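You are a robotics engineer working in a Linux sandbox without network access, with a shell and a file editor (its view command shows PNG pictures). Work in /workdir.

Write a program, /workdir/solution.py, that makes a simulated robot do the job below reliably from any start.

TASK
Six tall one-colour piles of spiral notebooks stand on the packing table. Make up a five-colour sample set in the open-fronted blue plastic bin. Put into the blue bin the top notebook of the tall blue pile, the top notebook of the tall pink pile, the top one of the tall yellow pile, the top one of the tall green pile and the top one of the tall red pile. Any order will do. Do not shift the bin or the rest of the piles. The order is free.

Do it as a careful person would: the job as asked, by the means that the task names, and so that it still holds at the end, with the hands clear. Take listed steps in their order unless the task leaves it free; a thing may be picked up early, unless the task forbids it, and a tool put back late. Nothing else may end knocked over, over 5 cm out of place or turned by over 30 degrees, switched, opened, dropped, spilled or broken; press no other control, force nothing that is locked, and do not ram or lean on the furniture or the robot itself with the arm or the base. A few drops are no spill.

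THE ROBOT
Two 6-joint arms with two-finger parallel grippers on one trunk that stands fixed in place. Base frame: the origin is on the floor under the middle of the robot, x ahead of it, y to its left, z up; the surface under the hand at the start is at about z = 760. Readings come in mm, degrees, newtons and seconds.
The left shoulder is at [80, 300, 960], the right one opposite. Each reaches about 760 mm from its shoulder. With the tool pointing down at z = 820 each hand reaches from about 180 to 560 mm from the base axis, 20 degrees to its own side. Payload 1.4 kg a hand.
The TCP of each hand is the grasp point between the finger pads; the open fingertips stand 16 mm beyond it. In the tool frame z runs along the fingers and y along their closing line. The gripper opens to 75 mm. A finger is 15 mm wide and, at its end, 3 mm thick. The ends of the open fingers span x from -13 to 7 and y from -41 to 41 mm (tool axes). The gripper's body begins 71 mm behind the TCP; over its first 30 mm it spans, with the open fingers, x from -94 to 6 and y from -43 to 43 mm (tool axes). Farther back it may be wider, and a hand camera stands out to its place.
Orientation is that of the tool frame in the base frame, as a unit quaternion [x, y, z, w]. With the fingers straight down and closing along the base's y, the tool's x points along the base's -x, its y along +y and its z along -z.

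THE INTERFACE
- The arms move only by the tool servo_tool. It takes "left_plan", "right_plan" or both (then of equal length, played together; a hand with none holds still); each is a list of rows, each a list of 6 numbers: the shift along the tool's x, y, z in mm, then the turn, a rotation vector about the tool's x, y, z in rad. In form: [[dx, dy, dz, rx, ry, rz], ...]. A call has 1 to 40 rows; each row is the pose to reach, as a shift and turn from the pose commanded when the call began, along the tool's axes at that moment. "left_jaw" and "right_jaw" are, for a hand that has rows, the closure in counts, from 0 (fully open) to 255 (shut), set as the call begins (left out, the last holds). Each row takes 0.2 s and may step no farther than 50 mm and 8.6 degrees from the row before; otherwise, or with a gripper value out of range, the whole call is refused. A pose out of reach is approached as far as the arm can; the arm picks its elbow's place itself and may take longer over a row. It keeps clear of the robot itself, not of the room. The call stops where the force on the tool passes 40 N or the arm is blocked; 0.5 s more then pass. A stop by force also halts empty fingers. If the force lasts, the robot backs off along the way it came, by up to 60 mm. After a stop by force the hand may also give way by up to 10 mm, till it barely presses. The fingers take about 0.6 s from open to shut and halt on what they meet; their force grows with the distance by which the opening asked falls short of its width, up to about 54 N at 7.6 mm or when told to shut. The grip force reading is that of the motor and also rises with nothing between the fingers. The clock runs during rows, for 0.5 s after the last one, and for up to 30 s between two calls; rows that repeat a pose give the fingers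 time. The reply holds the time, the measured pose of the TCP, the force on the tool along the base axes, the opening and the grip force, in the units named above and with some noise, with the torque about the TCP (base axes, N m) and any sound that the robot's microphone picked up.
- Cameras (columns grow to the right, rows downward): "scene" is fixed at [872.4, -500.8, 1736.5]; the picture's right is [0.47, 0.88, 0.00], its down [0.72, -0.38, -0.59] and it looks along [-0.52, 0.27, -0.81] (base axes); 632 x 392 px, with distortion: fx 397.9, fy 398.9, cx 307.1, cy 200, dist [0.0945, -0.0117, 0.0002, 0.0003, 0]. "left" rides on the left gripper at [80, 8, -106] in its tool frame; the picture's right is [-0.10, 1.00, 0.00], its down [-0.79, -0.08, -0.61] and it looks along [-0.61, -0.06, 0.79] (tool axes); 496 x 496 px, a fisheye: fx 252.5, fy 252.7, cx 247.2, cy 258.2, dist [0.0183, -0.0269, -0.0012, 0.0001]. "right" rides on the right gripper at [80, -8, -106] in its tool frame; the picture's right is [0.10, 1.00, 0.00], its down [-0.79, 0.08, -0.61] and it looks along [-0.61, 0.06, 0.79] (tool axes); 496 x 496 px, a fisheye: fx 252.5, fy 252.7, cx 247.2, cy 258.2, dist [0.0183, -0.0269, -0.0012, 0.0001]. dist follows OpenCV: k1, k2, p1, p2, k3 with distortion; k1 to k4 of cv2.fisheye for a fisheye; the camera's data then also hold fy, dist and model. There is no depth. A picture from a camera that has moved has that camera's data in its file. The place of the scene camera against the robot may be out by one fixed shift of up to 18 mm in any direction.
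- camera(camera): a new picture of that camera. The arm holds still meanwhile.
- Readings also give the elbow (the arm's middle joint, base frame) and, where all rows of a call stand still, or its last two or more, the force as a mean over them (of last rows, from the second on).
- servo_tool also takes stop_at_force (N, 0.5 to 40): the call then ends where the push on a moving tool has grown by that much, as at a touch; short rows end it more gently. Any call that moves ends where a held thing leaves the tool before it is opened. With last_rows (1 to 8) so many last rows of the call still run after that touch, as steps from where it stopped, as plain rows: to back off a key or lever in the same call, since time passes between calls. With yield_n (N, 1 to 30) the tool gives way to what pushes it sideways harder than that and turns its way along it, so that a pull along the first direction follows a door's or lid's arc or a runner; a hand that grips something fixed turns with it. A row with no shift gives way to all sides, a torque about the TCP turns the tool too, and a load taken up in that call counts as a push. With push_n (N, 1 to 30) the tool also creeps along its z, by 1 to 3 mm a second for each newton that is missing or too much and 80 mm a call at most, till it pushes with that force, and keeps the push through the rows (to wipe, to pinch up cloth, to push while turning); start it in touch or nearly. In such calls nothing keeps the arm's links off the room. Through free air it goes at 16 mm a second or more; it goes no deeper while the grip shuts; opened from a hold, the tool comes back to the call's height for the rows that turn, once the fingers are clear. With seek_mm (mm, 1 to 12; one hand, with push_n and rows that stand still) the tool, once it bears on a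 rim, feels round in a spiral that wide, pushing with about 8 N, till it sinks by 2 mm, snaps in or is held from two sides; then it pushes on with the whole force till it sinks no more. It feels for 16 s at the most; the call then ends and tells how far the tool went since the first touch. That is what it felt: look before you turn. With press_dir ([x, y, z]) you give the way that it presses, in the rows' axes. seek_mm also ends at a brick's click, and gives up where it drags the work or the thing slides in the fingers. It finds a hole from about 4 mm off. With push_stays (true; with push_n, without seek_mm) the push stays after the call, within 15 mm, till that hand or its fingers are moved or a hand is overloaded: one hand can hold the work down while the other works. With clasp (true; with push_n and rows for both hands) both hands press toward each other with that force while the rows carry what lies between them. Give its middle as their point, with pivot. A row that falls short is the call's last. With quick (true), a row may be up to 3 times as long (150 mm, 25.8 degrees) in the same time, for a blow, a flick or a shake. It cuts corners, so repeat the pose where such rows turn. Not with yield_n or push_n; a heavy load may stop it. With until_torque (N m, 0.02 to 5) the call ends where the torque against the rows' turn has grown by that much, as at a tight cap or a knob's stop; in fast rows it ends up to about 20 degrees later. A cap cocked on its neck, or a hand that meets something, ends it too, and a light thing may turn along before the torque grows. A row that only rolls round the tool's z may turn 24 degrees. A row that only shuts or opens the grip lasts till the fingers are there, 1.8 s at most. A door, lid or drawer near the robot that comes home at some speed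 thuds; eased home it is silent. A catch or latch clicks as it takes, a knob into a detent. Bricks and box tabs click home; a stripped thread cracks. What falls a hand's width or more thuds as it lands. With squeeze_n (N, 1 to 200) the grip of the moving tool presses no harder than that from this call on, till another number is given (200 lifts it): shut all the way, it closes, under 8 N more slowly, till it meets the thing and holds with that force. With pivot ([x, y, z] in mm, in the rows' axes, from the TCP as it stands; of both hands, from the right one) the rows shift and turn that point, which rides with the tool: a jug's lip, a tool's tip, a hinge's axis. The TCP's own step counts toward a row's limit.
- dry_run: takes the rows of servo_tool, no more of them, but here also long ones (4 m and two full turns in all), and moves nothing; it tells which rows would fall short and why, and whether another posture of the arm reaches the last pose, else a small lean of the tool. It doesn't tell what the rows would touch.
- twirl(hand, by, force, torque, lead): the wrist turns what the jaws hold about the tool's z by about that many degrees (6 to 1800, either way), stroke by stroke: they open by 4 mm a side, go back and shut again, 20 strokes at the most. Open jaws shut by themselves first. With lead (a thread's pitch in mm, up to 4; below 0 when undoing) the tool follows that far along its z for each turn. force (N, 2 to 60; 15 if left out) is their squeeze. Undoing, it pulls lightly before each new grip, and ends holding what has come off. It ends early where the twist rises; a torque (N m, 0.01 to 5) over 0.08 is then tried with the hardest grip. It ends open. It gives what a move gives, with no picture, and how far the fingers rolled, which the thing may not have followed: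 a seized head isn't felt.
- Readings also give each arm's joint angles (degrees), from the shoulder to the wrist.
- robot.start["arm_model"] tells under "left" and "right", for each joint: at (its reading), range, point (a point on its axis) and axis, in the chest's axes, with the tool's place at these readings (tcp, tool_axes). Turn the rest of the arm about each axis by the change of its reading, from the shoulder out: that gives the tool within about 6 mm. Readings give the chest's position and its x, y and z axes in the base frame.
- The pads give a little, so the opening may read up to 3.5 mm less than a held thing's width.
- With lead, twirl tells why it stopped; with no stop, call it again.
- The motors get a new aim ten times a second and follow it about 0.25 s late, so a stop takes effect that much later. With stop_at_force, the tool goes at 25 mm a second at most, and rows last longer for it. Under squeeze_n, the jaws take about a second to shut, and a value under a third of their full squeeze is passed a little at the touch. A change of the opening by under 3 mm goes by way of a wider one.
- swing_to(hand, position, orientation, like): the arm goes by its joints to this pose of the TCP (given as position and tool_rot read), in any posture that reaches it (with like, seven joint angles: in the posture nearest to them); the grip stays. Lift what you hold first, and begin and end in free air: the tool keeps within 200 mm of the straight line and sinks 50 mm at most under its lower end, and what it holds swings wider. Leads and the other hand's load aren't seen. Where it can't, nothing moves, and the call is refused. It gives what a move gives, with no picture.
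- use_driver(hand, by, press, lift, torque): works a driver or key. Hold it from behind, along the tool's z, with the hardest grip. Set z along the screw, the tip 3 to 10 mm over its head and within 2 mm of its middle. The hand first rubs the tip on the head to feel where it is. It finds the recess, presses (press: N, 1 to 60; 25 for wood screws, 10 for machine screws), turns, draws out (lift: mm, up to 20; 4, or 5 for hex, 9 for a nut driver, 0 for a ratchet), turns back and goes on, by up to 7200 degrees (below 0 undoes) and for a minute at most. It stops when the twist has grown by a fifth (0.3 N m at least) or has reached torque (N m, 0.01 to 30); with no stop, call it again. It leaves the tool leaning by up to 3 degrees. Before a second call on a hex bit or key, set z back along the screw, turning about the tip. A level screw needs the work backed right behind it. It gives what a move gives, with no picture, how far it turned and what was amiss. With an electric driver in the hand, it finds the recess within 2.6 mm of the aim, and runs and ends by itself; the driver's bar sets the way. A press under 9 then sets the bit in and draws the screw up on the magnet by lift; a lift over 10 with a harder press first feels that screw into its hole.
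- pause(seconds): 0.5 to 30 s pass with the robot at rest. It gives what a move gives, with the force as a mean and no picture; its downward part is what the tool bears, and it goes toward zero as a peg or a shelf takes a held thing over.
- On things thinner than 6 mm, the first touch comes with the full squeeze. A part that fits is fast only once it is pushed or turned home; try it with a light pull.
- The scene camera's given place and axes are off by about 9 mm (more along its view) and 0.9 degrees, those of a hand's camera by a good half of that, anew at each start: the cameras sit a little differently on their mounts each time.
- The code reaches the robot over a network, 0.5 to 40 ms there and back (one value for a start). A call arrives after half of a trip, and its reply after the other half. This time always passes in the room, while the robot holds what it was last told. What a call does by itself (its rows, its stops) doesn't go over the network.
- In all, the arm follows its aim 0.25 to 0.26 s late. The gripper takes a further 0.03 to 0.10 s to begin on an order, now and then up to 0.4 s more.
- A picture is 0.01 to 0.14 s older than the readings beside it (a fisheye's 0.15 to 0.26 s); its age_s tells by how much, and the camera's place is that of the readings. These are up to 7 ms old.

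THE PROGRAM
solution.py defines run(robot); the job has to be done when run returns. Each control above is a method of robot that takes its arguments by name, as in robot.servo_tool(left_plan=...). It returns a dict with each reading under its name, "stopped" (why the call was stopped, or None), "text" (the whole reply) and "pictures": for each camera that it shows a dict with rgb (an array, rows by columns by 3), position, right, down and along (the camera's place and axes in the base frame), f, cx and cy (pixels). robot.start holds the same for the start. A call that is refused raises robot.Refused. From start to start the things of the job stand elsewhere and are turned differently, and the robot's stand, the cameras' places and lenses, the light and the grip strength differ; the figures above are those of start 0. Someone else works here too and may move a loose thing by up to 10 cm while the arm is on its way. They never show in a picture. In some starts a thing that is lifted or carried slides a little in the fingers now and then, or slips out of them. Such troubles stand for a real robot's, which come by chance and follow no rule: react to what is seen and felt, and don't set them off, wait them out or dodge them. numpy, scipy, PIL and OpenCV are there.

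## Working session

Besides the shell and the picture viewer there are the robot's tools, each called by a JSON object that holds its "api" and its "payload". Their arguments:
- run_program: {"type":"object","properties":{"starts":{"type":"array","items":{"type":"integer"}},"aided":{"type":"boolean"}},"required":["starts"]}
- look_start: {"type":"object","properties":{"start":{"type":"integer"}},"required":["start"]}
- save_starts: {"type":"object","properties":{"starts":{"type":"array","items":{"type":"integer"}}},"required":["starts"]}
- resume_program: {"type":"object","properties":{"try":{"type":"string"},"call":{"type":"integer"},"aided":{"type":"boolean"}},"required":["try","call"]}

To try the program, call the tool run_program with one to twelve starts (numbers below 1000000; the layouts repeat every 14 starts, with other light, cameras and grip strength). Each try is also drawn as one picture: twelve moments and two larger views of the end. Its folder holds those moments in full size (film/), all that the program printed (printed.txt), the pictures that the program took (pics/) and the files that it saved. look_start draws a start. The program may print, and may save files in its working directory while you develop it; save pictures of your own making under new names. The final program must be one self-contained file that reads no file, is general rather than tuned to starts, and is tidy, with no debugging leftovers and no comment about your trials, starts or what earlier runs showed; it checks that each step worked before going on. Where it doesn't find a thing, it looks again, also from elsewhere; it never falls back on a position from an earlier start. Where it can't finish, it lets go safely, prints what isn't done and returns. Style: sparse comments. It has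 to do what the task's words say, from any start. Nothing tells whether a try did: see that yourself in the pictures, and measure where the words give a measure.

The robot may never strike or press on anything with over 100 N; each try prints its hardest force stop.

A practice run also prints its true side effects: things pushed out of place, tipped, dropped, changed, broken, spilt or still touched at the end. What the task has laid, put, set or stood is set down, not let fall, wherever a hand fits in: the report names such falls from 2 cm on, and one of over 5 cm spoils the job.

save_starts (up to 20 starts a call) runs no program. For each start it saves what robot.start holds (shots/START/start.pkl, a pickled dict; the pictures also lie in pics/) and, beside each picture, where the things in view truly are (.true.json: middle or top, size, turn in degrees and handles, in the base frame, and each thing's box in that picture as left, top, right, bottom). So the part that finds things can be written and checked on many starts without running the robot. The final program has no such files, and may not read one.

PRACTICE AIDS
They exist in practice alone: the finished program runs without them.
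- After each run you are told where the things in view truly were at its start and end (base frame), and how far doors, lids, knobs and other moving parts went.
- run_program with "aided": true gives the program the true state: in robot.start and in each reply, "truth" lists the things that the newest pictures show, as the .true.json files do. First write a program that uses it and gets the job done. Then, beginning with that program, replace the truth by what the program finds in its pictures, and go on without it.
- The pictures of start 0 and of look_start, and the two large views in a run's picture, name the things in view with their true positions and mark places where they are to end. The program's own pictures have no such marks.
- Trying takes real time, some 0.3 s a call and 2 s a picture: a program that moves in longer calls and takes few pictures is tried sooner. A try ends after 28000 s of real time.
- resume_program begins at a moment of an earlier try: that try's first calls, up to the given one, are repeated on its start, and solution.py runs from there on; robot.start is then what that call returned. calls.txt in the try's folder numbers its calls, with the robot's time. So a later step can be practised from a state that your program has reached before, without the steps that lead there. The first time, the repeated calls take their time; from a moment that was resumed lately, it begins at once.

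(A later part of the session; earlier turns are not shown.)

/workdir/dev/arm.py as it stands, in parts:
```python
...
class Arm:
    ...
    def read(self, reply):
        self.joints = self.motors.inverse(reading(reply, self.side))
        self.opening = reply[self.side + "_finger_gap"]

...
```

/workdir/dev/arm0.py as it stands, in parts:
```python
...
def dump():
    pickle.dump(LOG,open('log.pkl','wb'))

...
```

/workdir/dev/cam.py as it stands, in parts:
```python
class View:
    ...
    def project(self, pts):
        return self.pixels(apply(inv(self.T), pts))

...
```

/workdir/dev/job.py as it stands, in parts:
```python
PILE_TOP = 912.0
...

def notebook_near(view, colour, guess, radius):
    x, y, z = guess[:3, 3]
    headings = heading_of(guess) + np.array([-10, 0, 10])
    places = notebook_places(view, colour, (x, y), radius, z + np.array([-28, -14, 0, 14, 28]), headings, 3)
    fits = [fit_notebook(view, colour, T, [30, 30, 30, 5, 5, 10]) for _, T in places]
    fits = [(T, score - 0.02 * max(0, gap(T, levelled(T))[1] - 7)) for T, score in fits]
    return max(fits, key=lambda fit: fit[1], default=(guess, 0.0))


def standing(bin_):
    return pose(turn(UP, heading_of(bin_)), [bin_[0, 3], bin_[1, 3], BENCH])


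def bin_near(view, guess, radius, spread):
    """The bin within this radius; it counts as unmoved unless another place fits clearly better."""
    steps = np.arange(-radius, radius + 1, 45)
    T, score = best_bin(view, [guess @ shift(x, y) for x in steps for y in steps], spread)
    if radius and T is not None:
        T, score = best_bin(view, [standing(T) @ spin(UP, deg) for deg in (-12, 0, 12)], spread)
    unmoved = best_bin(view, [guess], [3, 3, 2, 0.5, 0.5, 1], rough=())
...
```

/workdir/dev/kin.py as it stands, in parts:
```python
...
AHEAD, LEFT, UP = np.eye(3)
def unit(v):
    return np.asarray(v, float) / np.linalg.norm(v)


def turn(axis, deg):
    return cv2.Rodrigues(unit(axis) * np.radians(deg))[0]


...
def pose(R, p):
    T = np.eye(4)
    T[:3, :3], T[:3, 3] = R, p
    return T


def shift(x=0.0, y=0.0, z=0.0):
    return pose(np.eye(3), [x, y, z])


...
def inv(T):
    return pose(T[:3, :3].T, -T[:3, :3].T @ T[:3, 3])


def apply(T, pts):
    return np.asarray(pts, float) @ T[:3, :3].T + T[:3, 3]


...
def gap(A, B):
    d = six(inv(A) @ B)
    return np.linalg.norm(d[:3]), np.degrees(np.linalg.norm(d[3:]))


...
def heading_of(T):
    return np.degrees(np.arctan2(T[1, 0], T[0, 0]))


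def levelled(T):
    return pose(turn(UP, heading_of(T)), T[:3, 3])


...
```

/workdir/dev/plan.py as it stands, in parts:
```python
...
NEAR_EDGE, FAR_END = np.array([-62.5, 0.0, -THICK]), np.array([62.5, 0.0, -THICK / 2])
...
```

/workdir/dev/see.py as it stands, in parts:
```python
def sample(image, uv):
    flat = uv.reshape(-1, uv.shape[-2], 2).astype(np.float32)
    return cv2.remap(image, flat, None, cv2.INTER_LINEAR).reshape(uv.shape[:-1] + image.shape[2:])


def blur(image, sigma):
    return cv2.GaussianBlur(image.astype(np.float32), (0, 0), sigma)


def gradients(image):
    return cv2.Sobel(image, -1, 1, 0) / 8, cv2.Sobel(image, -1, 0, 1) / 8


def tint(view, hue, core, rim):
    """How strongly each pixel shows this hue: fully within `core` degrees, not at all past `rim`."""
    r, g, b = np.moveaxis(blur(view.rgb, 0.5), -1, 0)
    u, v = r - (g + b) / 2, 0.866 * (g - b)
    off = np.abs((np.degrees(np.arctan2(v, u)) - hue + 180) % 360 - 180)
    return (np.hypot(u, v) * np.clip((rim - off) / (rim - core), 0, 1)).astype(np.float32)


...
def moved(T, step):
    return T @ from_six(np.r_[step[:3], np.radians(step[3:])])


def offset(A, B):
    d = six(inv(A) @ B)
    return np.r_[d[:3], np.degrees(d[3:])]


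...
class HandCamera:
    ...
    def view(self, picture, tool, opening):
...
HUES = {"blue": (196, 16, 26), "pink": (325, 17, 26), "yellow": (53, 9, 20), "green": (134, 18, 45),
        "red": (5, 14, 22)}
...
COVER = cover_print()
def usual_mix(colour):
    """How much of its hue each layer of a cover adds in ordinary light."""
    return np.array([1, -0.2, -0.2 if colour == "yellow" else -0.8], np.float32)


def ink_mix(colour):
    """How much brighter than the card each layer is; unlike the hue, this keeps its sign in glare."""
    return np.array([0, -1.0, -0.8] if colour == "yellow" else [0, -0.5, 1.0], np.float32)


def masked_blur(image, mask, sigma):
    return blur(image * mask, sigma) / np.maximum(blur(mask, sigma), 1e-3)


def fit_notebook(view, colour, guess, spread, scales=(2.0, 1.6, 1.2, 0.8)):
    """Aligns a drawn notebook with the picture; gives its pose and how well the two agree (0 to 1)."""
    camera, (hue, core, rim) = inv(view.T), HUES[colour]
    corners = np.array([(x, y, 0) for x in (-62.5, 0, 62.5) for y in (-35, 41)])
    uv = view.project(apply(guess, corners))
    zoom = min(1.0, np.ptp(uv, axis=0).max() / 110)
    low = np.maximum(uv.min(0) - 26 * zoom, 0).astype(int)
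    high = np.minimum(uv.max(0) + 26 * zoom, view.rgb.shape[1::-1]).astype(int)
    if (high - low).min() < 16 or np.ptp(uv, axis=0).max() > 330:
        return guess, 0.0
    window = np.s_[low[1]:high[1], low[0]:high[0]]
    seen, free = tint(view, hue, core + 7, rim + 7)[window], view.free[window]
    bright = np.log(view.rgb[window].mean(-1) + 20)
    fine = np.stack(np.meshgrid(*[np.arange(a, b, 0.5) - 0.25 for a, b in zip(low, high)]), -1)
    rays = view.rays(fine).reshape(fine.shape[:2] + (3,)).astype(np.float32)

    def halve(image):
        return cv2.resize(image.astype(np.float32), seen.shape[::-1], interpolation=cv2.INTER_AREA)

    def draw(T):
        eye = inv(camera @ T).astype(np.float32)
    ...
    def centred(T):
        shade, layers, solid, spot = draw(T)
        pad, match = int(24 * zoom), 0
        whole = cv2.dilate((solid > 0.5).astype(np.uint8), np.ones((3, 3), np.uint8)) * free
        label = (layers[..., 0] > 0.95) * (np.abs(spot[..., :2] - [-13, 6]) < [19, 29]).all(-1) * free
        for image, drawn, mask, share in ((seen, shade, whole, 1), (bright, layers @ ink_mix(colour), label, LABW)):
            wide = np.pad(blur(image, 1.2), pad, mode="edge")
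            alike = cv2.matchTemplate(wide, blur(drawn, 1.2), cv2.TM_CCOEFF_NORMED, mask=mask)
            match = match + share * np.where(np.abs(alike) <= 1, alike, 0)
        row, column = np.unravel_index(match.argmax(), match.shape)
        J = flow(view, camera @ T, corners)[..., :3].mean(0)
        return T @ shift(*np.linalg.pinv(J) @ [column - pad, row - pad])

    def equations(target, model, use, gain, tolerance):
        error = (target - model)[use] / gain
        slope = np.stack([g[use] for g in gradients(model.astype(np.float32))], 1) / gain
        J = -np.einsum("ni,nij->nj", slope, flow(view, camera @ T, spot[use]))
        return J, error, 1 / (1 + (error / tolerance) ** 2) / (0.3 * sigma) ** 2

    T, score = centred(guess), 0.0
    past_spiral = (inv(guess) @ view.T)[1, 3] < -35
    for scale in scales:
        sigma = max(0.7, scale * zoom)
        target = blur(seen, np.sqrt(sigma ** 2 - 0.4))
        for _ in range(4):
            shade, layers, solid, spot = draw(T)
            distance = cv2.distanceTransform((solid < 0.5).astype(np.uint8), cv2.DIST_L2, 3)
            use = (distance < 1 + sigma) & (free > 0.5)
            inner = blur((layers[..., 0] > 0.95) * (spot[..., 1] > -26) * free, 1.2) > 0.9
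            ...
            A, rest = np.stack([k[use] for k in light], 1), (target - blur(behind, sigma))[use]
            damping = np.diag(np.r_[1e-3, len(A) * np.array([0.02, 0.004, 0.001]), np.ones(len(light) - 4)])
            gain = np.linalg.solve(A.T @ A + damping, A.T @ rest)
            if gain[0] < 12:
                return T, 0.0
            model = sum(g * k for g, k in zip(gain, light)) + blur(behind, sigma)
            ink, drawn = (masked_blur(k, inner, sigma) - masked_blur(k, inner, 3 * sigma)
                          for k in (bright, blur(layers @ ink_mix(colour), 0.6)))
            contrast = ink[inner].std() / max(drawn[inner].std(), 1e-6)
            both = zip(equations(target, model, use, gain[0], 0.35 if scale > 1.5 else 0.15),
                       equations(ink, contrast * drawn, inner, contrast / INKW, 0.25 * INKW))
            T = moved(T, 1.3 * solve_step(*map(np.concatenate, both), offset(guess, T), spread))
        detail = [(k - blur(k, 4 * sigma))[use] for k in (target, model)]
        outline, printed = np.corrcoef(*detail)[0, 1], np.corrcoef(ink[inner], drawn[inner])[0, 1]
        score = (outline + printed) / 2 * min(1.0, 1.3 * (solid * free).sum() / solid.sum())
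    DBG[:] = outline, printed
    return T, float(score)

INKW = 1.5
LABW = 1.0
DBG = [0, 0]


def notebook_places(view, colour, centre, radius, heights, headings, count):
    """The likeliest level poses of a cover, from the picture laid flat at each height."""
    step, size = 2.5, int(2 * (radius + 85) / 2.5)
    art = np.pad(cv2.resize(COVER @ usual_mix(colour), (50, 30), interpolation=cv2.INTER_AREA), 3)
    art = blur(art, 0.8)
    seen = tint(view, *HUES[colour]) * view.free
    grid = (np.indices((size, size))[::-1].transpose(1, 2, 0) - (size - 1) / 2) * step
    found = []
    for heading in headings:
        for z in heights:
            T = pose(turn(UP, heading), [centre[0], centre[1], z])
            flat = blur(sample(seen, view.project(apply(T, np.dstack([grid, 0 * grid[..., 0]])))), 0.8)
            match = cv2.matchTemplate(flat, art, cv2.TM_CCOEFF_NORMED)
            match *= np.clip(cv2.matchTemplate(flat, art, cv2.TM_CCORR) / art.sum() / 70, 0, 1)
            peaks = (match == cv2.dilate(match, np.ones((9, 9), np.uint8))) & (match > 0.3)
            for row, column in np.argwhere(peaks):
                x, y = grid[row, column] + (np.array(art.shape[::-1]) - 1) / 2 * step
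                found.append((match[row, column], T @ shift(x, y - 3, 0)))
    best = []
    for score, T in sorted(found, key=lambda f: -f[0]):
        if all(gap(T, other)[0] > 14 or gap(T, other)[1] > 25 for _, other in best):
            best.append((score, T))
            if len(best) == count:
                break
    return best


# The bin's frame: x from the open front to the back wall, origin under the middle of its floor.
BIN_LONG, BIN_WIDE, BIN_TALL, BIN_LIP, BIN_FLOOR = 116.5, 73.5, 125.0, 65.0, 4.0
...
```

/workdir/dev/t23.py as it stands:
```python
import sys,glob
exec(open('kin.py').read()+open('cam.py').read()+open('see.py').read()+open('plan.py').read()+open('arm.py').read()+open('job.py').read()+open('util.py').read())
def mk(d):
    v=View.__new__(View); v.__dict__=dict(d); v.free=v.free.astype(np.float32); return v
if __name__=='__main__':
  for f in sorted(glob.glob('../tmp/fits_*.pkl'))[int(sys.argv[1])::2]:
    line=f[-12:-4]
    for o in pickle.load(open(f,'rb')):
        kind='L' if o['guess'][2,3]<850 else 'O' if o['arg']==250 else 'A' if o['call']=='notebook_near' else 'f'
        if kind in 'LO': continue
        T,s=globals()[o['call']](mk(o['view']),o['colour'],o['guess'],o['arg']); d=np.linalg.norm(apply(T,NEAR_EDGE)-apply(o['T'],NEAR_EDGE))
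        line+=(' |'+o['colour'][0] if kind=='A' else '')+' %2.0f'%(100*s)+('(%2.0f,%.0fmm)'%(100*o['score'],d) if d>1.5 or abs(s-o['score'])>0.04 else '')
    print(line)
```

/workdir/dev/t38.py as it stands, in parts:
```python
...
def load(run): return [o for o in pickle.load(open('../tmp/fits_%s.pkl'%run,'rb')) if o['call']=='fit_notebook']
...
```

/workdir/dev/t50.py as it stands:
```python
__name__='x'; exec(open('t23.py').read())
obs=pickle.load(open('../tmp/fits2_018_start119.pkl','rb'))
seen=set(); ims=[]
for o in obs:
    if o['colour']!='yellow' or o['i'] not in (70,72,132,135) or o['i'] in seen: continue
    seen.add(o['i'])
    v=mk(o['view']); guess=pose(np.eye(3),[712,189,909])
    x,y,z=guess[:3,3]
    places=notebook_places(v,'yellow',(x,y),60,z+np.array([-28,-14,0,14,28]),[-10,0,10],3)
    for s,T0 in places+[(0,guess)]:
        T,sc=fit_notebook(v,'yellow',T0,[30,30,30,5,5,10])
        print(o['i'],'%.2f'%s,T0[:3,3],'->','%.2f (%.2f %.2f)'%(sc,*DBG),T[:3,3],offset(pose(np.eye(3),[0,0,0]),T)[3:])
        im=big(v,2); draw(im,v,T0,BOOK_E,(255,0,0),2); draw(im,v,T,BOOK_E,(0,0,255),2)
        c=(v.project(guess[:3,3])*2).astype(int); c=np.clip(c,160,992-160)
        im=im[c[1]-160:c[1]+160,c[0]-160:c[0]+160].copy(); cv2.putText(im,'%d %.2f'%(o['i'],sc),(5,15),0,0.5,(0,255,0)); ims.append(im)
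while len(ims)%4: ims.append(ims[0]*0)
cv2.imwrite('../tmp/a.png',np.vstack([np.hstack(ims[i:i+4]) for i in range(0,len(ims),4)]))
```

```bash
cd /workdir/dev; python3 - <<'E'
s=open('see.py').read()
s=s.replace('''        for image, drawn, mask, share in ((seen, shade, whole, 1), (bright, layers @ ink_mix(colour), label, LABW)):
''','''        for image, drawn, mask, share in ((seen, shade, whole, 1), (sharp(bright), sharp(layers @ ink_mix(colour)), label, LABW)):
''')
s=s.replace('''def masked_blur''','''def sharp(image):
    return (image - blur(image, HP)).astype(np.float32)


def masked_blur''')
s=s.replace('INKW = 1.5\n','INKW = 1.5\nHP = 4\n')
open('see.py','w').write(s)
E
python3 t50.py; cat > t53.py <<'E'
# reference poses
__name__='x'; exec(open('t23.py').read())
cv2.setNumThreads(1)
out=[]
rng=np.random.default_rng(0)
for f in sorted(glob.glob('../tmp/set_*.pkl'))[int(sys.argv[1])::2]:
    last=None
    for o in pickle.load(open(f,'rb')):
        if o['i']==last or (o['call']=='notebook_near' and o['arg']==250): continue
        last=o['i']; v=mk(o['view'])
        T,s=fit_notebook(v,o['colour'],o['T'],[10,10,10,3,3,4] if o['call']=='fit_notebook' else [30,30,30,5,5,10]); d=list(DBG)
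        first=(T,s)
        if s<0.65:
            for k in range(25):
                T2,s2=fit_notebook(v,o['colour'],moved(pose(turn(UP,heading_of(o['T'])),[*o['T'][:2,3]*0.5+o['guess'][:2,3]*0.5,908]),rng.normal(size=6)*[15,15,8,1,1,3]),[30,30,30,5,5,10])
                if s2>s: T,s,d=T2,s2,list(DBG)
        o.update(ref=T,rs=s,parts=d,run=f[-16:-4],first=first[1]); out.append(o)
pickle.dump(out,open('../tmp/ref%s.pkl'%sys.argv[1],'wb'))
E
(python3 t53.py 0 & python3 t53.py 1; wait); cat > t54.py <<'E'
__name__='x'; exec(open('t23.py').read())
R=sum([pickle.load(open('../tmp/ref%d.pkl'%k,'rb')) for k in (0,1)],[])
for c in HUES:
    for call in ('notebook_near','fit_notebook'):
        r=[o for o in R if o['colour']==c and o['call']==call]
        d=np.array([apply(inv(o['T'])@o['ref'],NEAR_EDGE)-NEAR_EDGE for o in r])
        np.set_printoptions(precision=2)
        print(c,call[:4],len(r),np.percentile([o['rs'] for o in r],[0,5,50]),np.percentile([o['parts'][1] for o in r],[0,5,50]),np.median(d,0),np.percentile(abs(d),90,axis=0))
for o in R:
    d=apply(inv(o['T'])@o['ref'],NEAR_EDGE)-NEAR_EDGE
    if o['rs']<0.68 or np.linalg.norm(d)>3: print(o['run'],o['i'],o['colour'],o['call'][:4],'%.2f %.2f %.2f'%(o['score'],o['first'],o['rs']),np.array(o['parts']),d)
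E
python3 t54.py
```

```text
70 0.78 [697.  193.5 923. ] -> 0.21 (0.31 0.10) [704.8 188.5 914.8] [ 0.9 -3.9  3.1]
70 0.74 [679.5 196.  937. ] -> 0.15 (0.32 -0.02) [699.1 190.9 917.8] [-2.8 -7.   0.7]
70 0.68 [744.5 191.  895. ] -> 0.22 (0.45 -0.01) [764.1 190.1 855.3] [ 20.5 -23.    9. ]
70 0.00 [712. 189. 909.] -> 0.70 (0.76 0.64) [711.4 185.4 908.4] [ 1.9 -4.1  0.9]
72 0.72 [672.  203.5 923. ] -> 0.15 (0.28 0.02) [689.7 196.7 912.5] [-1.2 -4.  -0.2]
72 0.61 [694.5 193.5 909. ] -> 0.83 (0.81 0.85) [705.2 188.9 906.2] [ 0.8 -2.6  0.7]
72 0.60 [737.  188.5 881. ] -> 0.14 (0.18 0.10) [752.2 186.9 866.2] [ 3.2 -3.   2.6]
72 0.00 [712. 189. 909.] -> 0.83 (0.81 0.85) [705.2 188.8 906.1] [ 0.8 -2.7  0.6]
132 0.75 [692.  168.5 923. ] -> 0.26 (0.52 0.00) [696.7 167.1 920. ] [ 6.1 -0.5  3.2]
132 0.69 [729.5 191.  881. ] -> 0.48 (0.79 0.17) [746.4 199.3 867.7] [-0.  -3.  -1.4]
132 0.63 [722.  178.5 909. ] -> 0.81 (0.85 0.78) [709.5 180.5 909.1] [ 0.  -3.  -1.5]
132 0.00 [712. 189. 909.] -> 0.81 (0.85 0.78) [709.5 180.5 909.1] [ 0.  -3.  -1.5]
135 0.78 [702. 201. 923.] -> 0.20 (0.39 0.02) [694.5 196.6 918.8] [-1.5 -7.8  4.4]
135 0.72 [719.5 181.  909. ] -> 0.73 (0.81 0.65) [706.9 183.  908. ] [ 0.9 -2.8  0.3]
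135 0.65 [689.5 211.  937. ] -> 0.13 (0.22 0.03) [699.1 200.4 923.8] [-0.3 -4.6  0. ]
135 0.00 [712. 189. 909.] -> 0.73 (0.80 0.65) [706.9 183.  908. ] [ 0.9 -2.8  0.3]
blue note 23 [0.66 0.69 0.78] [0.54 0.62 0.74] [ 0.49  0.22 -1.25] [2.64 2.41 4.07]
blue fit_ 69 [0.78 0.79 0.82] [0.73 0.73 0.77] [-0.13 -0.18 -0.08] [0.83 0.6  0.56]
pink note 26 [0.66 0.66 0.78] [0.53 0.56 0.74] [ 0.88 -0.6  -1.36] [4.7  3.54 4.91]
pink fit_ 69 [0.79 0.8  0.83] [0.7  0.73 0.8 ] [ 0.29 -0.31 -0.26] [0.62 0.68 0.5 ]
yellow note 30 [0.53 0.71 0.82] [0.42 0.57 0.8 ] [ 1.28 -1.19 -2.58] [23.86 15.83 22.71]
yellow fit_ 77 [0.77 0.79 0.86] [0.72 0.76 0.81] [ 0.78 -0.74 -0.64] [2.62 2.06 1.51]
green note 24 [0.75 0.76 0.81] [0.71 0.72 0.77] [-0.1  -0.62 -0.63] [1.46 1.55 2.55]
green fit_ 69 [0.76 0.77 0.8 ] [0.67 0.69 0.75] [-0.67 -0.08  0.22] [1.66 0.86 0.71]
red note 31 [0.66 0.73 0.83] [0.52 0.67 0.79] [ 1.24  0.28 -1.86] [4.25 3.04 4.93]
red fit_ 76 [0.79 0.8  0.83] [0.73 0.75 0.79] [ 0.16 -0.12 -0.38] [0.81 1.03 0.66]
013_start101 67 yellow note 0.86 0.83 0.83 [0.82 0.83] [ 1.22 -1.35 -2.94]
013_start101 70 yellow fit_ 0.91 0.87 0.87 [0.91 0.84] [ 2.68 -1.47 -1.67]
013_start101 124 red note 0.88 0.82 0.82 [0.87 0.77] [ 4.27 -2.83 -3.76]
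013_start104 71 yellow note 0.84 0.80 0.80 [0.81 0.8 ] [ 1.45 -1.62 -3.48]
013_start104 73 yellow fit_ 0.91 0.86 0.86 [0.91 0.82] [ 2.43 -1.53 -1.5 ]
013_start104 126 red note 0.82 0.72 0.72 [0.79 0.64] [ 4.8  -6.27 -6.6 ]
013_start106 9 blue note 0.77 0.66 0.66 [0.78 0.54] [ 3.25 -2.06 -3.99]
013_start106 36 pink note 0.56 0.26 0.76 [0.81 0.71] [ 47.54 -28.05 -38.79]
013_start106 38 pink note 0.76 0.80 0.80 [0.8 0.8] [ 7.65 -4.22 -6.7 ]
013_start106 70 yellow note 0.86 0.82 0.82 [0.87 0.77] [ 2.71 -2.71 -3.74]
013_start106 72 yellow fit_ 0.87 0.83 0.83 [0.86 0.8 ] [ 2.17 -1.77 -1.51]
013_start106 125 red note 0.82 0.83 0.83 [0.87 0.79] [ 2.37 -2.82 -3.07]
013_start108 9 blue note 0.78 0.70 0.70 [0.71 0.7 ] [ 0.45  2.16 -3.61]
013_start108 37 pink note 0.80 0.67 0.67 [0.74 0.61] [ 0.12  1.31 -2.44]
013_start108 62 yellow note 0.86 0.79 0.79 [0.82 0.75] [ 0.5   1.45 -2.6 ]
013_start111 9 blue note 0.84 0.77 0.77 [0.85 0.7 ] [ 2.69  2.18 -3.01]
013_start111 70 yellow fit_ 0.83 0.78 0.78 [0.83 0.74] [ 1.79  2.03 -1.35]
013_start111 123 red note 0.81 0.85 0.85 [0.87 0.83] [ 1.49  2.58 -2.15]
013_start113 65 yellow fit_ 0.85 0.87 0.87 [0.87 0.87] [ 4.84 -2.42 -1.65]
013_start113 67 yellow fit_ 0.87 0.86 0.86 [0.86 0.87] [ 5.38 -2.81 -2.13]
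018_start115 9 blue note 0.74 0.56 0.79 [0.84 0.75] [ 2.42  2.46 -4.24]
018_start115 59 yellow note 0.81 0.79 0.79 [0.82 0.77] [ 2.25 -1.96 -3.96]
018_start115 74 yellow note 0.81 0.78 0.78 [0.82 0.74] [ 1.5   0.9  -2.56]
018_start115 103 green note 0.83 0.79 0.79 [0.83 0.75] [ 1.34 -1.79 -3.06]
018_start115 130 red note 0.82 0.81 0.81 [0.84 0.77] [ 4.25 -3.74 -4.93]
018_start118 35 pink note 0.48 0.81 0.81 [0.87 0.75] [ 27.75 -21.27 -26.4 ]
018_start118 71 yellow note 0.88 0.85 0.85 [0.89 0.81] [ 2.03 -4.77 -5.97]
018_start118 98 green note 0.86 0.80 0.80 [0.85 0.76] [ 1.05 -2.46 -2.82]
018_start118 125 red note 0.83 0.66 0.66 [0.8  0.52] [ 4.43 -6.37 -6.14]
018_start120 66 yellow note 0.87 0.70 0.70 [0.86 0.54] [ 1.23 -2.27 -3.27]
018_start120 68 yellow fit_ 0.89 0.86 0.86 [0.89 0.84] [ 2.58 -2.01 -1.59]
018_start120 70 yellow fit_ 0.90 0.86 0.86 [0.89 0.83] [ 1.92 -1.83 -1.4 ]
018_start120 120 red note 0.83 0.83 0.83 [0.87 0.79] [ 1.93 -2.52 -2.49]
018_start125 35 pink note 0.79 0.66 0.66 [0.78 0.53] [ 0.94  1.58 -2.27]
018_start125 124 red note 0.78 0.85 0.85 [0.86 0.83] [ 1.24  2.32 -2.29]
018_start127 63 yellow fit_ 0.91 0.90 0.90 [0.92 0.89] [ 2.59 -1.24 -0.93]
018_start127 66 yellow fit_ 0.90 0.88 0.88 [0.91 0.86] [ 3.47 -2.13 -1.49]
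018_start127 75 yellow note 0.91 0.89 0.89 [0.92 0.86] [ 3.65 -2.17 -3.49]
018_start127 109 green fit_ 0.85 0.81 0.81 [0.87 0.75] [-3.26 -1.63  1.41]
013_start103 9 blue note 0.83 0.78 0.78 [0.83 0.74] [ 1.87  1.73 -2.7 ]
013_start103 37 pink note 0.77 0.75 0.75 [0.81 0.68] [ 1.54 -1.35 -2.49]
013_start103 65 yellow note 0.80 0.82 0.82 [0.86 0.78] [ 5.67 -2.65 -7.01]
013_start103 92 green note 0.84 0.80 0.80 [0.84 0.76] [ 1.51 -1.68 -2.78]
013_start103 120 red note 0.83 0.77 0.77 [0.82 0.72] [ 2.91 -2.59 -3.65]
013_start105 35 pink note 0.69 0.66 0.66 [0.68 0.64] [-1.   -0.49 -0.88]
013_start105 118 red note 0.76 0.78 0.78 [0.83 0.73] [ 2.44 -2.19 -3.21]
013_start107 124 red note 0.67 0.81 0.81 [0.82 0.8 ] [ 3.67  3.04 -5.06]
013_start107 126 red note 0.76 0.75 0.75 [0.8  0.69] [ 2.31  1.19 -2.5 ]
013_start110 65 yellow note 0.88 0.86 0.86 [0.9  0.81] [ 4.12 -2.6  -4.52]
013_start110 68 yellow fit_ 0.92 0.89 0.89 [0.93 0.85] [ 3.73 -2.1  -1.59]
013_start110 71 yellow fit_ 0.91 0.86 0.86 [0.91 0.81] [ 2.81 -2.11 -1.43]
013_start110 102 green fit_ 0.84 0.76 0.76 [0.84 0.69] [-2.63 -1.4   1.16]
013_start114 9 blue note 0.72 0.82 0.82 [0.8  0.85] [ 1.19  4.91 -4.09]
013_start114 37 pink note 0.80 0.71 0.71 [0.79 0.63] [ 1.21  2.87 -2.96]
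013_start114 65 yellow note 0.86 0.84 0.84 [0.85 0.83] [ 1.76  3.39 -4.23]
013_start114 121 red note 0.80 0.84 0.84 [0.86 0.82] [ 2.03  2.84 -3.31]
018_start117 9 blue note 0.76 0.78 0.78 [0.78 0.79] [ 1.68  4.07 -4.82]
018_start119 12 blue note 0.76 0.83 0.83 [0.87 0.78] [-1.99  0.22  2.4 ]
018_start119 70 yellow note 0.55 0.29 0.73 [0.77 0.7 ] [ 1.59 -2.23 -2.4 ]
018_start119 72 yellow fit_ 0.60 0.42 0.83 [0.81 0.85] [-23.02   9.88  19.38]
018_start119 132 yellow note 0.76 0.48 0.81 [0.85 0.78] [-40.73 -15.25  35.98]
018_start119 135 yellow note 0.77 0.43 0.77 [0.83 0.72] [-56.38  21.06  37.72]
018_start119 141 yellow note 0.42 0.12 0.53 [0.64 0.42] [-137.02 -112.58  108.46]
018_start119 145 yellow note 0.63 0.41 0.85 [0.9 0.8] [ 21.98 -34.99 -21.23]
018_start119 148 yellow fit_ 0.62 0.20 0.87 [0.88 0.87] [  7.49 -26.89  -3.32]
018_start124 9 blue note 0.84 0.76 0.76 [0.8  0.73] [-3.5   1.26  1.64]
018_start124 64 yellow note 0.92 0.88 0.88 [0.9  0.86] [ 3.72 -1.9  -3.99]
018_start126 67 yellow note 0.85 0.81 0.81 [0.84 0.78] [ 1.32  2.06 -3.23]
018_start128 9 blue note 0.76 0.79 0.79 [0.76 0.82] [ 0.2   1.77 -2.44]
018_start128 44 pink note 0.81 0.79 0.79 [0.81 0.77] [ 1.49  2.59 -3.13]
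018_start128 75 yellow note 0.85 0.81 0.81 [0.82 0.8 ] [ 0.83  3.3  -3.9 ]
018_start128 134 red note 0.80 0.84 0.84 [0.87 0.81] [ 1.44  2.45 -2.6 ]
```

```bash
cd /workdir/dev; cp job.py job4.py; python3 - <<'E'
s=open('job.py').read()
a=s.index('def notebook_near'); b=s.index('def standing')
new='''def notebook_near(view, colour, guess, radius):
    """The best fit within this radius, trying one height after another until a fit is beyond doubt."""
    x, y, z = guess[:3, 3]
    headings = heading_of(guess) + np.array([-10, 0, 10])
    best = guess, 0.0
    for rise in (0, -10, 10, -20, 20, -32, 32):
        for _, T in notebook_places(view, colour, (x, y), radius, [z + rise], headings, NPL):
            T, score = fit_notebook(view, colour, T, [30, 30, 30, 5, 5, 10])
            score -= 0.02 * max(0, gap(T, levelled(T))[1] - 7)
            best = max(best, (T, score), key=lambda fit: fit[1])
        if best[1] > 0.75:
            break
    return best


NPL = 1


'''
open('job.py','w').write(s[:a]+new+s[b:])
E
cat > t55.py <<'E'
__name__='x'; exec(open('t23.py').read())
import time
cv2.setNumThreads(1)
R=sum([pickle.load(open('../tmp/ref%d.pkl'%k,'rb')) for k in (0,1)],[])
R=[o for o in R if o['rs']>0.6]
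def miss(T,o): return np.linalg.norm(apply(T,NEAR_EDGE)-apply(o['ref'],NEAR_EDGE))
for setting in sys.argv[1:]:
    exec(setting); rng=np.random.default_rng(1); t=time.time()
    res=[]
    sel=[o for k,o in enumerate(R) if o['colour']=='yellow' and (k%2 or '119' in o['run']) or k%6==0]
    for o in sel:
        v=mk(o['view']); far=o['call']=='notebook_near'
        for k in range(2):
            ray=unit(o['ref'][:3,3]-v.T[:3,3])
            g=shift(*ray*rng.normal()*(15 if far else 7))@moved(o['ref'],rng.normal(size=6)*([4,4,4,2,2,4] if far else [5,5,4,1.5,1.5,2]))
            T,s=fit_notebook(v,o['colour'],g,[30,30,30,5,5,10] if far else [10,10,10,3,3,4]); res.append((far,o['colour']=='yellow',miss(T,o),s))
    res=np.array(res); line=setting
    for far in (1,0):
        r=res[res[:,0]==far]; ok=r[:,2]<(7 if far else 3)
        line+=' | n%d ok %.2f (y %.2f) med %.2f okscore5 %.2f  badscores %s'%(len(r),ok.mean(),ok[r[:,1]==1].mean(),np.median(r[:,2]),np.percentile(r[ok,3],5),['%.2f/%.0f'%(b[3],b[2]) for b in sorted(r[~ok],key=lambda b:-b[3])[:4]])
    print(line,'%.0fs'%(time.time()-t),flush=True)
E
(python3 t55.py 'INKW=1.5;LABW=1;HP=4' 'INKW=1.5;LABW=0' 'INKW=1.5;LABW=0.5' > ../tmp/o0.txt & python3 t55.py 'INKW=1.0' 'INKW=2.5' 'INKW=1.5;HP=8' > ../tmp/o1.txt; wait); cat ../tmp/o0.txt ../tmp/o1.txt
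```

```text
INKW=1.5;LABW=1;HP=4 | n78 ok 0.95 (y 0.91) med 0.09 okscore5 0.63  badscores ['0.31/29', '0.16/32', '0.11/21', '0.10/20'] | n200 ok 0.95 (y 0.93) med 0.02 okscore5 0.78  badscores ['0.58/9', '0.50/11', '0.45/27', '0.37/20'] 115s
INKW=1.5;LABW=0 | n78 ok 0.88 (y 0.82) med 0.11 okscore5 0.65  badscores ['0.60/21', '0.39/30', '0.38/30', '0.32/14'] | n200 ok 0.99 (y 0.98) med 0.02 okscore5 0.77  badscores ['0.29/26', '0.10/28'] 112s
INKW=1.5;LABW=0.5 | n78 ok 0.94 (y 0.89) med 0.10 okscore5 0.65  badscores ['0.32/10', '0.31/29', '0.16/32', '0.12/22'] | n200 ok 0.97 (y 0.95) med 0.02 okscore5 0.77  badscores ['0.68/9', '0.50/11', '0.45/27', '0.36/28'] 115s
INKW=1.0 | n78 ok 0.95 (y 0.91) med 1.13 okscore5 0.55  badscores ['0.30/27', '0.27/20', '0.19/21', '0.18/32'] | n200 ok 0.96 (y 0.94) med 0.37 okscore5 0.76  badscores ['0.46/29', '0.44/29', '0.43/31', '0.38/21'] 118s
INKW=2.5 | n78 ok 0.86 (y 0.80) med 1.27 okscore5 0.73  badscores ['0.67/17', '0.60/10', '0.57/10', '0.53/12'] | n200 ok 0.93 (y 0.89) med 0.57 okscore5 0.78  badscores ['0.79/4', '0.79/4', '0.59/9', '0.57/6'] 112s
INKW=1.5;HP=8 | n78 ok 0.91 (y 0.84) med 0.11 okscore5 0.65  badscores ['0.45/24', '0.39/31', '0.32/10', '0.31/29'] | n200 ok 0.97 (y 0.95) med 0.02 okscore5 0.77  badscores ['0.58/9', '0.50/11', '0.37/20', '0.35/28'] 116s
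```

```bash
cd /workdir/dev; sed -i 's/^LABW = 1.0/LABW = 0.5/' see.py; cat > t56.py <<'E'
__name__='x'; exec(open('t23.py').read())
import time
cv2.setNumThreads(1)
R=pickle.load(open('../tmp/ref%s.pkl'%sys.argv[1],'rb'))
def miss(T,o): return np.linalg.norm(apply(T,NEAR_EDGE)-apply(o['ref'],NEAR_EDGE))
rng=np.random.default_rng(1); res=[]; t=time.time()
for o in R:
    if o['call']!='notebook_near': continue
    v=mk(o['view'])
    T,s=notebook_near(v,o['colour'],o['guess'],60); res.append((miss(T,o),s))
    if miss(T,o)>5 or s<0.68: print(o['run'],o['i'],o['colour'],'miss %.1f score %.2f ref %.2f'%(miss(T,o),s,o['rs']),o['guess'][2,3].round(),T[2,3].round(),o['ref'][2,3].round())
print(len(res),np.percentile(res,[5,50,95],axis=0),time.time()-t)
E
(python3 t56.py 0 > ../tmp/o0.txt & python3 t56.py 1 > ../tmp/o1.txt; wait); cat ../tmp/o0.txt ../tmp/o1.txt
```

```text
013_start108 9 blue miss 5.6 score 0.78 ref 0.70 912.0 901.0 906.0
018_start115 9 blue miss 4.8 score 0.59 ref 0.79 912.0 913.0 907.0
018_start118 125 red miss 6.2 score 0.80 ref 0.66 912.0 927.0 931.0
018_start125 35 pink miss 0.3 score 0.66 ref 0.66 912.0 911.0 911.0
65 [[0.  0.7]
 [0.1 0.8]
 [3.4 0.9]] 54.56197714805603
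013_start107 124 red miss 1.9 score 0.62 ref 0.81 912.0 919.0 916.0
018_start119 132 yellow miss 11.8 score 0.60 ref 0.81 909.0 903.0 909.0
018_start119 141 yellow miss 166.7 score 0.25 ref 0.53 851.0 807.0 901.0
018_start119 145 yellow miss 27.7 score 0.41 ref 0.85 912.0 906.0 911.0
69 [[0.  0.7]
 [0.1 0.8]
 [1.9 0.8]] 56.88349890708923
```

```bash
cd /workdir/dev; python3 - <<'E'
s=open('see.py').read()
s=s.replace('''    T, score = centred(guess), 0.0
''','''    T, score = centred(guess) if scales[0] > 1.5 else guess, 0.0
''')
a=s.index('def notebook_places'); b=s.index("# The bin's frame")
new='''def notebook_places(view, colour, centre, radius, heights, headings, count, label_share=0.0):
    """The likeliest level poses of a cover, from the picture laid flat at each height."""
    step, size = 2.5, int(2 * (radius + 85) / 2.5)
    layers = blur(np.pad(cv2.resize(COVER, (50, 30), interpolation=cv2.INTER_AREA), [(3, 3), (3, 3), (0, 0)]), 0.8)
    art, label = layers @ usual_mix(colour), sharpened(layers @ ink_mix(colour))[8:-5, 15:-25]
    seen = np.dstack([tint(view, *HUES[colour]) * view.free, blur(brightness(view), 0.8)])
    grid = (np.indices((size, size))[::-1].transpose(1, 2, 0) - (size - 1) / 2) * step
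    found = []
    for heading, z in product(headings, heights):
        T = pose(turn(UP, heading), [centre[0], centre[1], z])
        flat = blur(sample(seen, view.project(apply(T, np.dstack([grid, 0 * grid[..., 0]])))), 0.8)
        match = cv2.matchTemplate(flat[..., 0], art, cv2.TM_CCOEFF_NORMED)
        if label_share:
            match += label_share * cv2.matchTemplate(sharpened(flat[..., 1])[8:-5, 15:-25], label, cv2.TM_CCOEFF_NORMED)
        match *= np.clip(cv2.matchTemplate(flat[..., 0], art, cv2.TM_CCORR) / art.sum() / 70, 0, 1)
        peaks = (match == cv2.dilate(match, np.ones((9, 9), np.uint8))) & (match > 0.3)
        for row, column in np.argwhere(peaks):
            x, y = grid[row, column] + (np.array(art.shape[::-1]) - 1) / 2 * step
            found.append((match[row, column], T @ shift(x, y - 3, 0)))
    best = []
    for score, T in sorted(found, key=lambda f: -f[0]):
        if all(gap(T, other)[0] > 14 or gap(T, other)[1] > 25 for _, other in best):
            best.append((score, T))
            if len(best) == count:
                break
    return best


'''
s=s[:a]+new+s[b:]
s=s.replace('''def sharp(image):
    return (image - blur(image, HP)).astype(np.float32)


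def masked_blur(image, mask, sigma):
    return blur(image * mask, sigma) / np.maximum(blur(mask, sigma), 1e-3)


''','')
s=s.replace('''def gradients(image):''','''def masked_blur(image, mask, sigma):
    return blur(image * mask, sigma) / np.maximum(blur(mask, sigma), 1e-3)


def sharpened(image):
    return image.astype(np.float32) - blur(image, 4)


def brightness(view):
    return np.log(view.rgb.mean(-1, dtype=np.float32) + 20)


def gradients(image):''')
s=s.replace('bright = np.log(view.rgb[window].mean(-1) + 20)','bright = brightness(view)[window]')
s=s.replace('''        for image, drawn, mask, share in ((seen, shade, whole, 1), (sharp(bright), sharp(layers @ ink_mix(colour)), label, LABW)):
''','''        for image, drawn, mask, share in ((seen, shade, whole, 1.0),
                                          (sharpened(bright), sharpened(layers @ ink_mix(colour)), label, 0.5)):
''')
s=s.replace('HP = 4\n','').replace('LABW = 0.5\n','')
open('see.py','w').write(s)
s=open('job.py').read()
s=s.replace('''headings, NPL):
            T, score = fit_notebook(view, colour, T, [30, 30, 30, 5, 5, 10])
''','''headings, NPL, LS):
            T, score = fit_notebook(view, colour, T, [30, 30, 30, 5, 5, 10])
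            if score > 0.35:
                T, score = fit_notebook(view, colour, T, [30, 30, 30, 5, 5, 10], scales=(1.4, 1.1, 0.8))
''').replace('NPL = 1\n','NPL = 1\nLS = 1.0\n')
open('job.py','w').write(s)
E
(python3 t56.py 0 > ../tmp/o0.txt & python3 t56.py 1 > ../tmp/o1.txt; wait); cat ../tmp/o0.txt ../tmp/o1.txt
```

```text
013_start108 37 pink miss 0.4 score 0.66 ref 0.67 912.0 909.0 909.0
018_start118 125 red miss 6.1 score 0.80 ref 0.66 912.0 927.0 931.0
65 [[0.  0.7]
 [0.2 0.8]
 [2.7 0.9]] 69.50963187217712
018_start119 141 yellow miss 122.2 score 0.40 ref 0.53 851.0 826.0 901.0
018_start119 145 yellow miss 27.6 score 0.41 ref 0.85 912.0 906.0 911.0
69 [[0.  0.7]
 [0.2 0.8]
 [2.5 0.9]] 65.16958141326904
```

```bash
cd /workdir/dev; cat > t57.py <<'E'
__name__='x'; exec(open('t23.py').read())
R=pickle.load(open('../tmp/ref1.pkl','rb'))
o=[o for o in R if '119' in o['run'] and o['i']==145][0]; v=mk(o['view']); print(o['ref'][:3,3],offset(shift(),o['ref'])[3:],o['guess'][:3,3],heading_of(o['guess']))
for z in (902,912,922):
    for s,T in notebook_places(v,'yellow',o['guess'][:2,3],60,[z],heading_of(o['guess'])+np.array([-10,0,10]),3,1.0):
        T2,s2=fit_notebook(v,'yellow',T,[30,30,30,5,5,10]); T3,s3=fit_notebook(v,'yellow',T,[30,30,30,5,5,10],scales=(1.5,1.2,1.2,0.8))
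        print('%.2f'%s,T[:3,3],round(heading_of(T)),'->%.2f'%s2,T2[:3,3],'->%.2f'%s3,T3[:3,3])
E
python3 t57.py
```

```text
[728.6 159.8 910.9] [ 0.5 -3.2  6.5] [722.5 179.5 912. ] 0.0
0.70 [692.5 186.5 902. ] 0 ->0.41 [728.8 183.6 906.4] ->0.03 [678.7 193.1 918.2]
0.66 [730.  186.5 902. ] 0 ->0.41 [729.5 183.4 905.7] ->0.22 [739.8 181.8 897.7]
0.62 [757.5 151.5 902. ] 0 ->0.42 [749.1 155.7 905.1] ->0.42 [748.6 155.9 905.3]
0.70 [685. 189. 912.] 0 ->0.41 [728.5 183.7 906.7] ->0.10 [673.7 194.5 926.1]
0.67 [720.  191.5 912. ] 0 ->0.41 [729.1 183.5 906.1] ->0.21 [738.7 182.3 899. ]
0.57 [740.  191.5 912. ] 0 ->0.41 [729.9 183.4 905.4] ->0.06 [753.2 180.3 892.7]
0.67 [712.5 194.  922. ] 0 ->0.41 [728.9 183.6 906.3] ->0.15 [723.1 186.6 913.6]
0.64 [677.5 194.  922. ] 0 ->0.18 [725.6 183.1 908.8] ->0.10 [672.  196.5 930.8]
0.44 [735. 166. 922.] 10 ->0.40 [727.9 184.  906.5] ->0.44 [741.3 156.6 906.8]
```

```bash
cd /workdir/dev; sed -i 's/,3,1.0):/,2,float(sys.argv[1])):/' t57.py; python3 t57.py 5;  cat >> t57.py <<'E'
g=np.dstack(list(np.meshgrid(np.arange(-100,100,0.5),np.arange(-80,80,0.5)))+[np.zeros((320,400))])
uv=v.project(apply(levelled(o['ref']),g)); a=sample(v.rgb,uv)[...,::-1]; b=sample(sharpened(brightness(v)),uv); c=sample(tint(v,*HUES['yellow']),uv)
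cv2.imwrite('../tmp/a.png',np.clip(np.hstack([a,np.dstack([128+1500*b]*3),np.dstack([c]*3)]),0,255).astype(np.uint8))
E
python3 t57.py 5 >/dev/null
```

```text
[728.6 159.8 910.9] [ 0.5 -3.2  6.5] [722.5 179.5 912. ] 0.0
1.70 [692.5 186.5 902. ] 0 ->0.41 [728.8 183.6 906.4] ->0.03 [678.7 193.1 918.2]
1.30 [733.3 175.8 902. ] 10 ->0.85 [728.6 159.7 910.8] ->0.00 [730.2 177.8 904.9]
1.67 [685. 189. 912.] 0 ->0.41 [728.5 183.7 906.7] ->0.10 [673.7 194.5 926.1]
1.25 [725.  179.4 912. ] 10 ->0.85 [728.6 159.7 910.9] ->0.00 [726.7 179.7 911.4]
1.50 [677.5 194.  922. ] 0 ->0.18 [725.6 183.1 908.8] ->0.10 [672.  196.5 930.8]
1.22 [799.9 172.3 922. ] 10 ->0.10 [763.  161.1 972.3] ->0.20 [828.1 160.  901.7]
```

View /workdir/tmp/a.png

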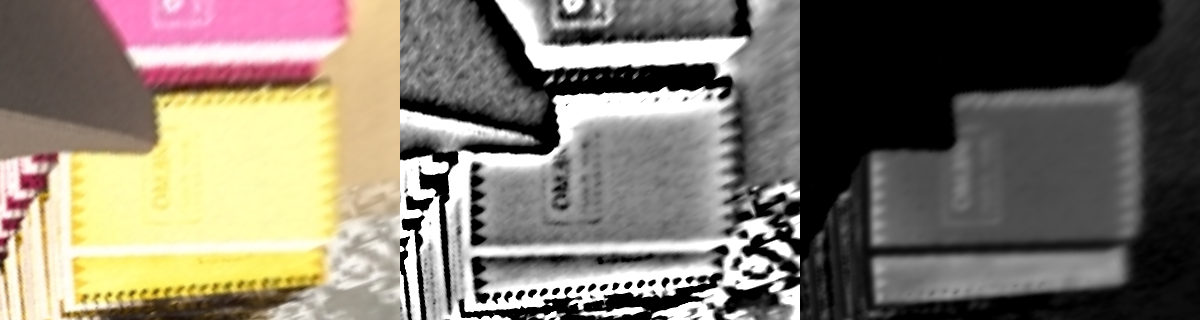

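```bash
cd /workdir/dev; python3 - <<'E'
s=open('job.py').read()
a=s.index('def notebook_near'); b=s.index('def standing')
new='''def notebook_near(view, colour, guess, radius):
    """The best fit within this radius, from one start after another until a fit is beyond doubt."""
    def starts():
        headings = heading_of(guess) + np.array([-10, 0, 10])
        for rise in (0, -10, 10, -20, 20, -32, 32):
            for _, T in notebook_places(view, colour, guess[:2, 3], radius, [guess[2, 3] + rise], headings, 1, LS):
                yield T
        for x, y in product((0, -18, 18), repeat=2):
            yield guess @ shift(x, y)

    best = guess, 0.0
    for start in starts():
        T, score = fit_notebook(view, colour, start, [30, 30, 30, 5, 5, 10])
        if score > 0.35:
            T, score = fit_notebook(view, colour, T, [30, 30, 30, 5, 5, 10], scales=(1.4, 1.1, 0.8))
        score -= 0.02 * max(0, gap(T, levelled(T))[1] - 7) + 0.01 * max(0, abs(T[2, 3] - PILE_TOP) - 35)
        best = max(best, (T, score), key=lambda fit: fit[1])
        if best[1] > 0.72:
            break
    return best


LS = 0.0


'''
open('job.py','w').write(s[:a]+new+s[b:])
E
(python3 t56.py 0 > ../tmp/o0.txt & python3 t56.py 1 > ../tmp/o1.txt; wait); cat ../tmp/o0.txt ../tmp/o1.txt; cat > t58.py <<'E'
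__name__='x'; exec(open('t23.py').read())
R=sum([pickle.load(open('../tmp/ref%d.pkl'%k,'rb')) for k in (0,1)],[])
for c in HUES:
    z=[o['ref'][2,3] for o in R if o['colour']==c and o['call']=='notebook_near']; print(c,np.percentile(z,[0,10,50,90,100]))
    z=[o['ref'][2,3] for o in R if o['colour']==c and o['call']!='notebook_near']; print(c,np.percentile(z,[0,10,50,90,100]))
print(np.percentile([gap(o['ref'],levelled(o['ref']))[1] for o in R],[50,90,99,100]))
E
python3 t58.py
```

```text
018_start115 9 blue miss 3.9 score 0.57 ref 0.79 912.0 913.0 907.0
018_start118 125 red miss 7.1 score 0.82 ref 0.66 912.0 926.0 931.0
65 [[0.  0.7]
 [0.2 0.8]
 [3.  0.9]] 82.75584554672241
018_start119 141 yellow miss 12.1 score 0.46 ref 0.53 851.0 901.0 901.0
69 [[0.  0.7]
 [0.2 0.8]
 [2.1 0.9]] 70.63993787765503
blue [900.8 902.3 908.4 917.7 940.2]
blue [901.8 903.1 908.3 916.1 920.4]
pink [903.3 905.3 909.7 915.5 916.4]
pink [904.1 907.1 910.  914.5 916.4]
yellow [894.1 896.6 902.6 909.1 910.9]
yellow [894.4 897.6 901.3 907.  909.8]
green [905.9 911.  916.6 928.  929.6]
green [909.2 911.6 916.9 925.7 928. ]
red [916.5 919.2 924.8 935.4 937.8]
red [917.3 919.3 924.9 933.4 935.7]
[1.5 4.  4.9 5.9]
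```

```bash
cd /workdir/dev; python3 - <<'E'
s=open('see.py').read()
a=s.index("        if label_share:"); b=s.index("        match *= np.clip")
s=s[:a]+s[b:]
s=s.replace(''', count, label_share=0.0):''',''', count):''')
s=s.replace('''    layers = blur(np.pad(cv2.resize(COVER, (50, 30), interpolation=cv2.INTER_AREA), [(3, 3), (3, 3), (0, 0)]), 0.8)
    art, label = layers @ usual_mix(colour), sharpened(layers @ ink_mix(colour))[8:-5, 15:-25]
    seen = np.dstack([tint(view, *HUES[colour]) * view.free, blur(brightness(view), 0.8)])
''','''    art = blur(np.pad(cv2.resize(COVER @ usual_mix(colour), (50, 30), interpolation=cv2.INTER_AREA), 3), 0.8)
    seen = tint(view, *HUES[colour]) * view.free
''').replace('flat[..., 0]','flat')
s=s.replace('''def brightness(view):
    return np.log(view.rgb.mean(-1, dtype=np.float32) + 20)


''','').replace('bright = brightness(view)[window]','bright = np.log(view.rgb[window].mean(-1) + 20)')
s=s.replace('''            contrast = ink''','''            INKW = W1 if scale > 1.5 else W2
            contrast = ink''').replace('INKW = 1.5\n','W1, W2 = 1.5, 2.2\n')
open('see.py','w').write(s)
s=open('job.py').read()
s=s.replace(', 1, LS)',', 1)').replace('LS = 0.0\n\n\n','')
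open('job.py','w').write(s)
E
(python3 t56.py 0 > ../tmp/o0.txt & python3 t56.py 1 > ../tmp/o1.txt; wait); cat ../tmp/o0.txt ../tmp/o1.txt; (python3 t55.py 'W2=2.2' > ../tmp/o0.txt & python3 t55.py 'W2=3'  > ../tmp/o1.txt; wait); cat ../tmp/o0.txt ../tmp/o1.txt
```

```text
013_start108 9 blue miss 5.4 score 0.80 ref 0.70 912.0 902.0 906.0
018_start118 125 red miss 7.0 score 0.82 ref 0.66 912.0 926.0 931.0
65 [[0.2 0.8]
 [0.8 0.8]
 [3.2 0.9]] 56.20066046714783
018_start119 141 yellow miss 10.0 score 0.51 ref 0.53 851.0 901.0 901.0
69 [[0.2 0.8]
 [0.7 0.8]
 [2.4 0.9]] 77.96148633956909
W2=2.2 | n78 ok 0.94 (y 0.89) med 0.93 okscore5 0.72  badscores ['0.43/9', '0.32/31', '0.13/37', '0.08/26'] | n200 ok 0.97 (y 0.95) med 0.40 okscore5 0.78  badscores ['0.69/11', '0.46/10', '0.39/26', '0.33/23'] 120s
W2=3 | n78 ok 0.94 (y 0.89) med 1.30 okscore5 0.73  badscores ['0.51/8', '0.19/30', '0.12/40', '0.09/30'] | n200 ok 0.95 (y 0.93) med 0.75 okscore5 0.77  badscores ['0.80/4', '0.80/4', '0.79/5', '0.79/5'] 122s
```

```bash
cd /workdir/dev; cat > t59.py <<'E'
__name__='x'; exec(open('t23.py').read())
cv2.setNumThreads(1)
R=sum([pickle.load(open('../tmp/ref%d.pkl'%k,'rb')) for k in (0,1)],[])
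exec(sys.argv[1]); np.set_printoptions(precision=2)
for o in R:
    if o['call']=='fit_notebook': o['new'],o['ns']=fit_notebook(mk(o['view']),o['colour'],o['guess'] if o['score']>0.7 else o['ref'],[10,10,10,3,3,4])
print([(o['run'],o['i'],round(o['ns'],2)) for o in R if 'ns' in o and o['ns']<0.75])
for key in ('T','new'):
  for col in (['yellow'],['blue','pink','green','red']):
    D=[]
    for a,b in zip(R,R[1:]):
        if 'new' in a and 'new' in b and a['run']==b['run'] and a['colour']==b['colour'] in col and b['i']-a['i']<5 and '119' not in a['run']:
            D.append(apply(inv(a[key])@b[key],NEAR_EDGE)-NEAR_EDGE)
    D=np.array(D); print(key,col[0],len(D),D.mean(0),D.std(0),np.percentile(abs(D),95,axis=0))
for c in HUES:
    d=np.array([apply(inv(o['T'])@o['new'],NEAR_EDGE)-NEAR_EDGE for o in R if 'new' in o and o['colour']==c and o['score']>0.7]); print(c,np.percentile(d,[5,50,95],axis=0).T.tolist().__repr__()[:0],np.percentile(d,[5,50,95],axis=0).T.round(1).tolist())
E
(python3 t55.py 'W1=W2=2.0' > ../tmp/o0.txt & python3 t59.py 'W1=W2=2.0'  > ../tmp/o1.txt; wait); cat ../tmp/o0.txt ../tmp/o1.txt
```

```text
W1=W2=2.0 | n78 ok 0.88 (y 0.84) med 0.85 okscore5 0.75  badscores ['0.61/18', '0.61/11', '0.52/25', '0.47/9'] | n200 ok 0.96 (y 0.94) med 0.32 okscore5 0.78  badscores ['0.47/9', '0.38/24', '0.31/21', '0.30/23'] 121s
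[('018_start115', 82, 0.74)]
T yellow 47 [ 1.19 -0.17 -0.26] [1.36 1.62 0.78] [3.86 2.84 1.52]
T blue 177 [ 0.05 -0.15  0.01] [1.19 1.37 0.82] [2.3  3.01 1.55]
new yellow 47 [ 0.5  -0.04 -0.09] [0.92 1.51 0.69] [2.03 2.85 1.43]
new blue 177 [-0.06 -0.09  0.06] [1.01 1.39 0.76] [1.87 2.94 1.49]
blue  [[-1.5, -0.2, 1.2], [-1.3, -0.3, 0.5], [-1.0, -0.1, 0.8]]
pink  [[-0.2, 0.4, 1.0], [-0.9, -0.5, 1.1], [-0.8, -0.3, -0.0]]
yellow  [[-0.7, 0.9, 3.5], [-2.5, -0.9, 1.6], [-1.9, -0.8, 0.0]]
green  [[-3.2, -1.1, -0.2], [-1.7, -0.2, 0.4], [-0.2, 0.3, 1.4]]
red  [[-0.6, 0.1, 1.1], [-1.4, -0.2, 1.0], [-0.9, -0.4, 0.1]]
```

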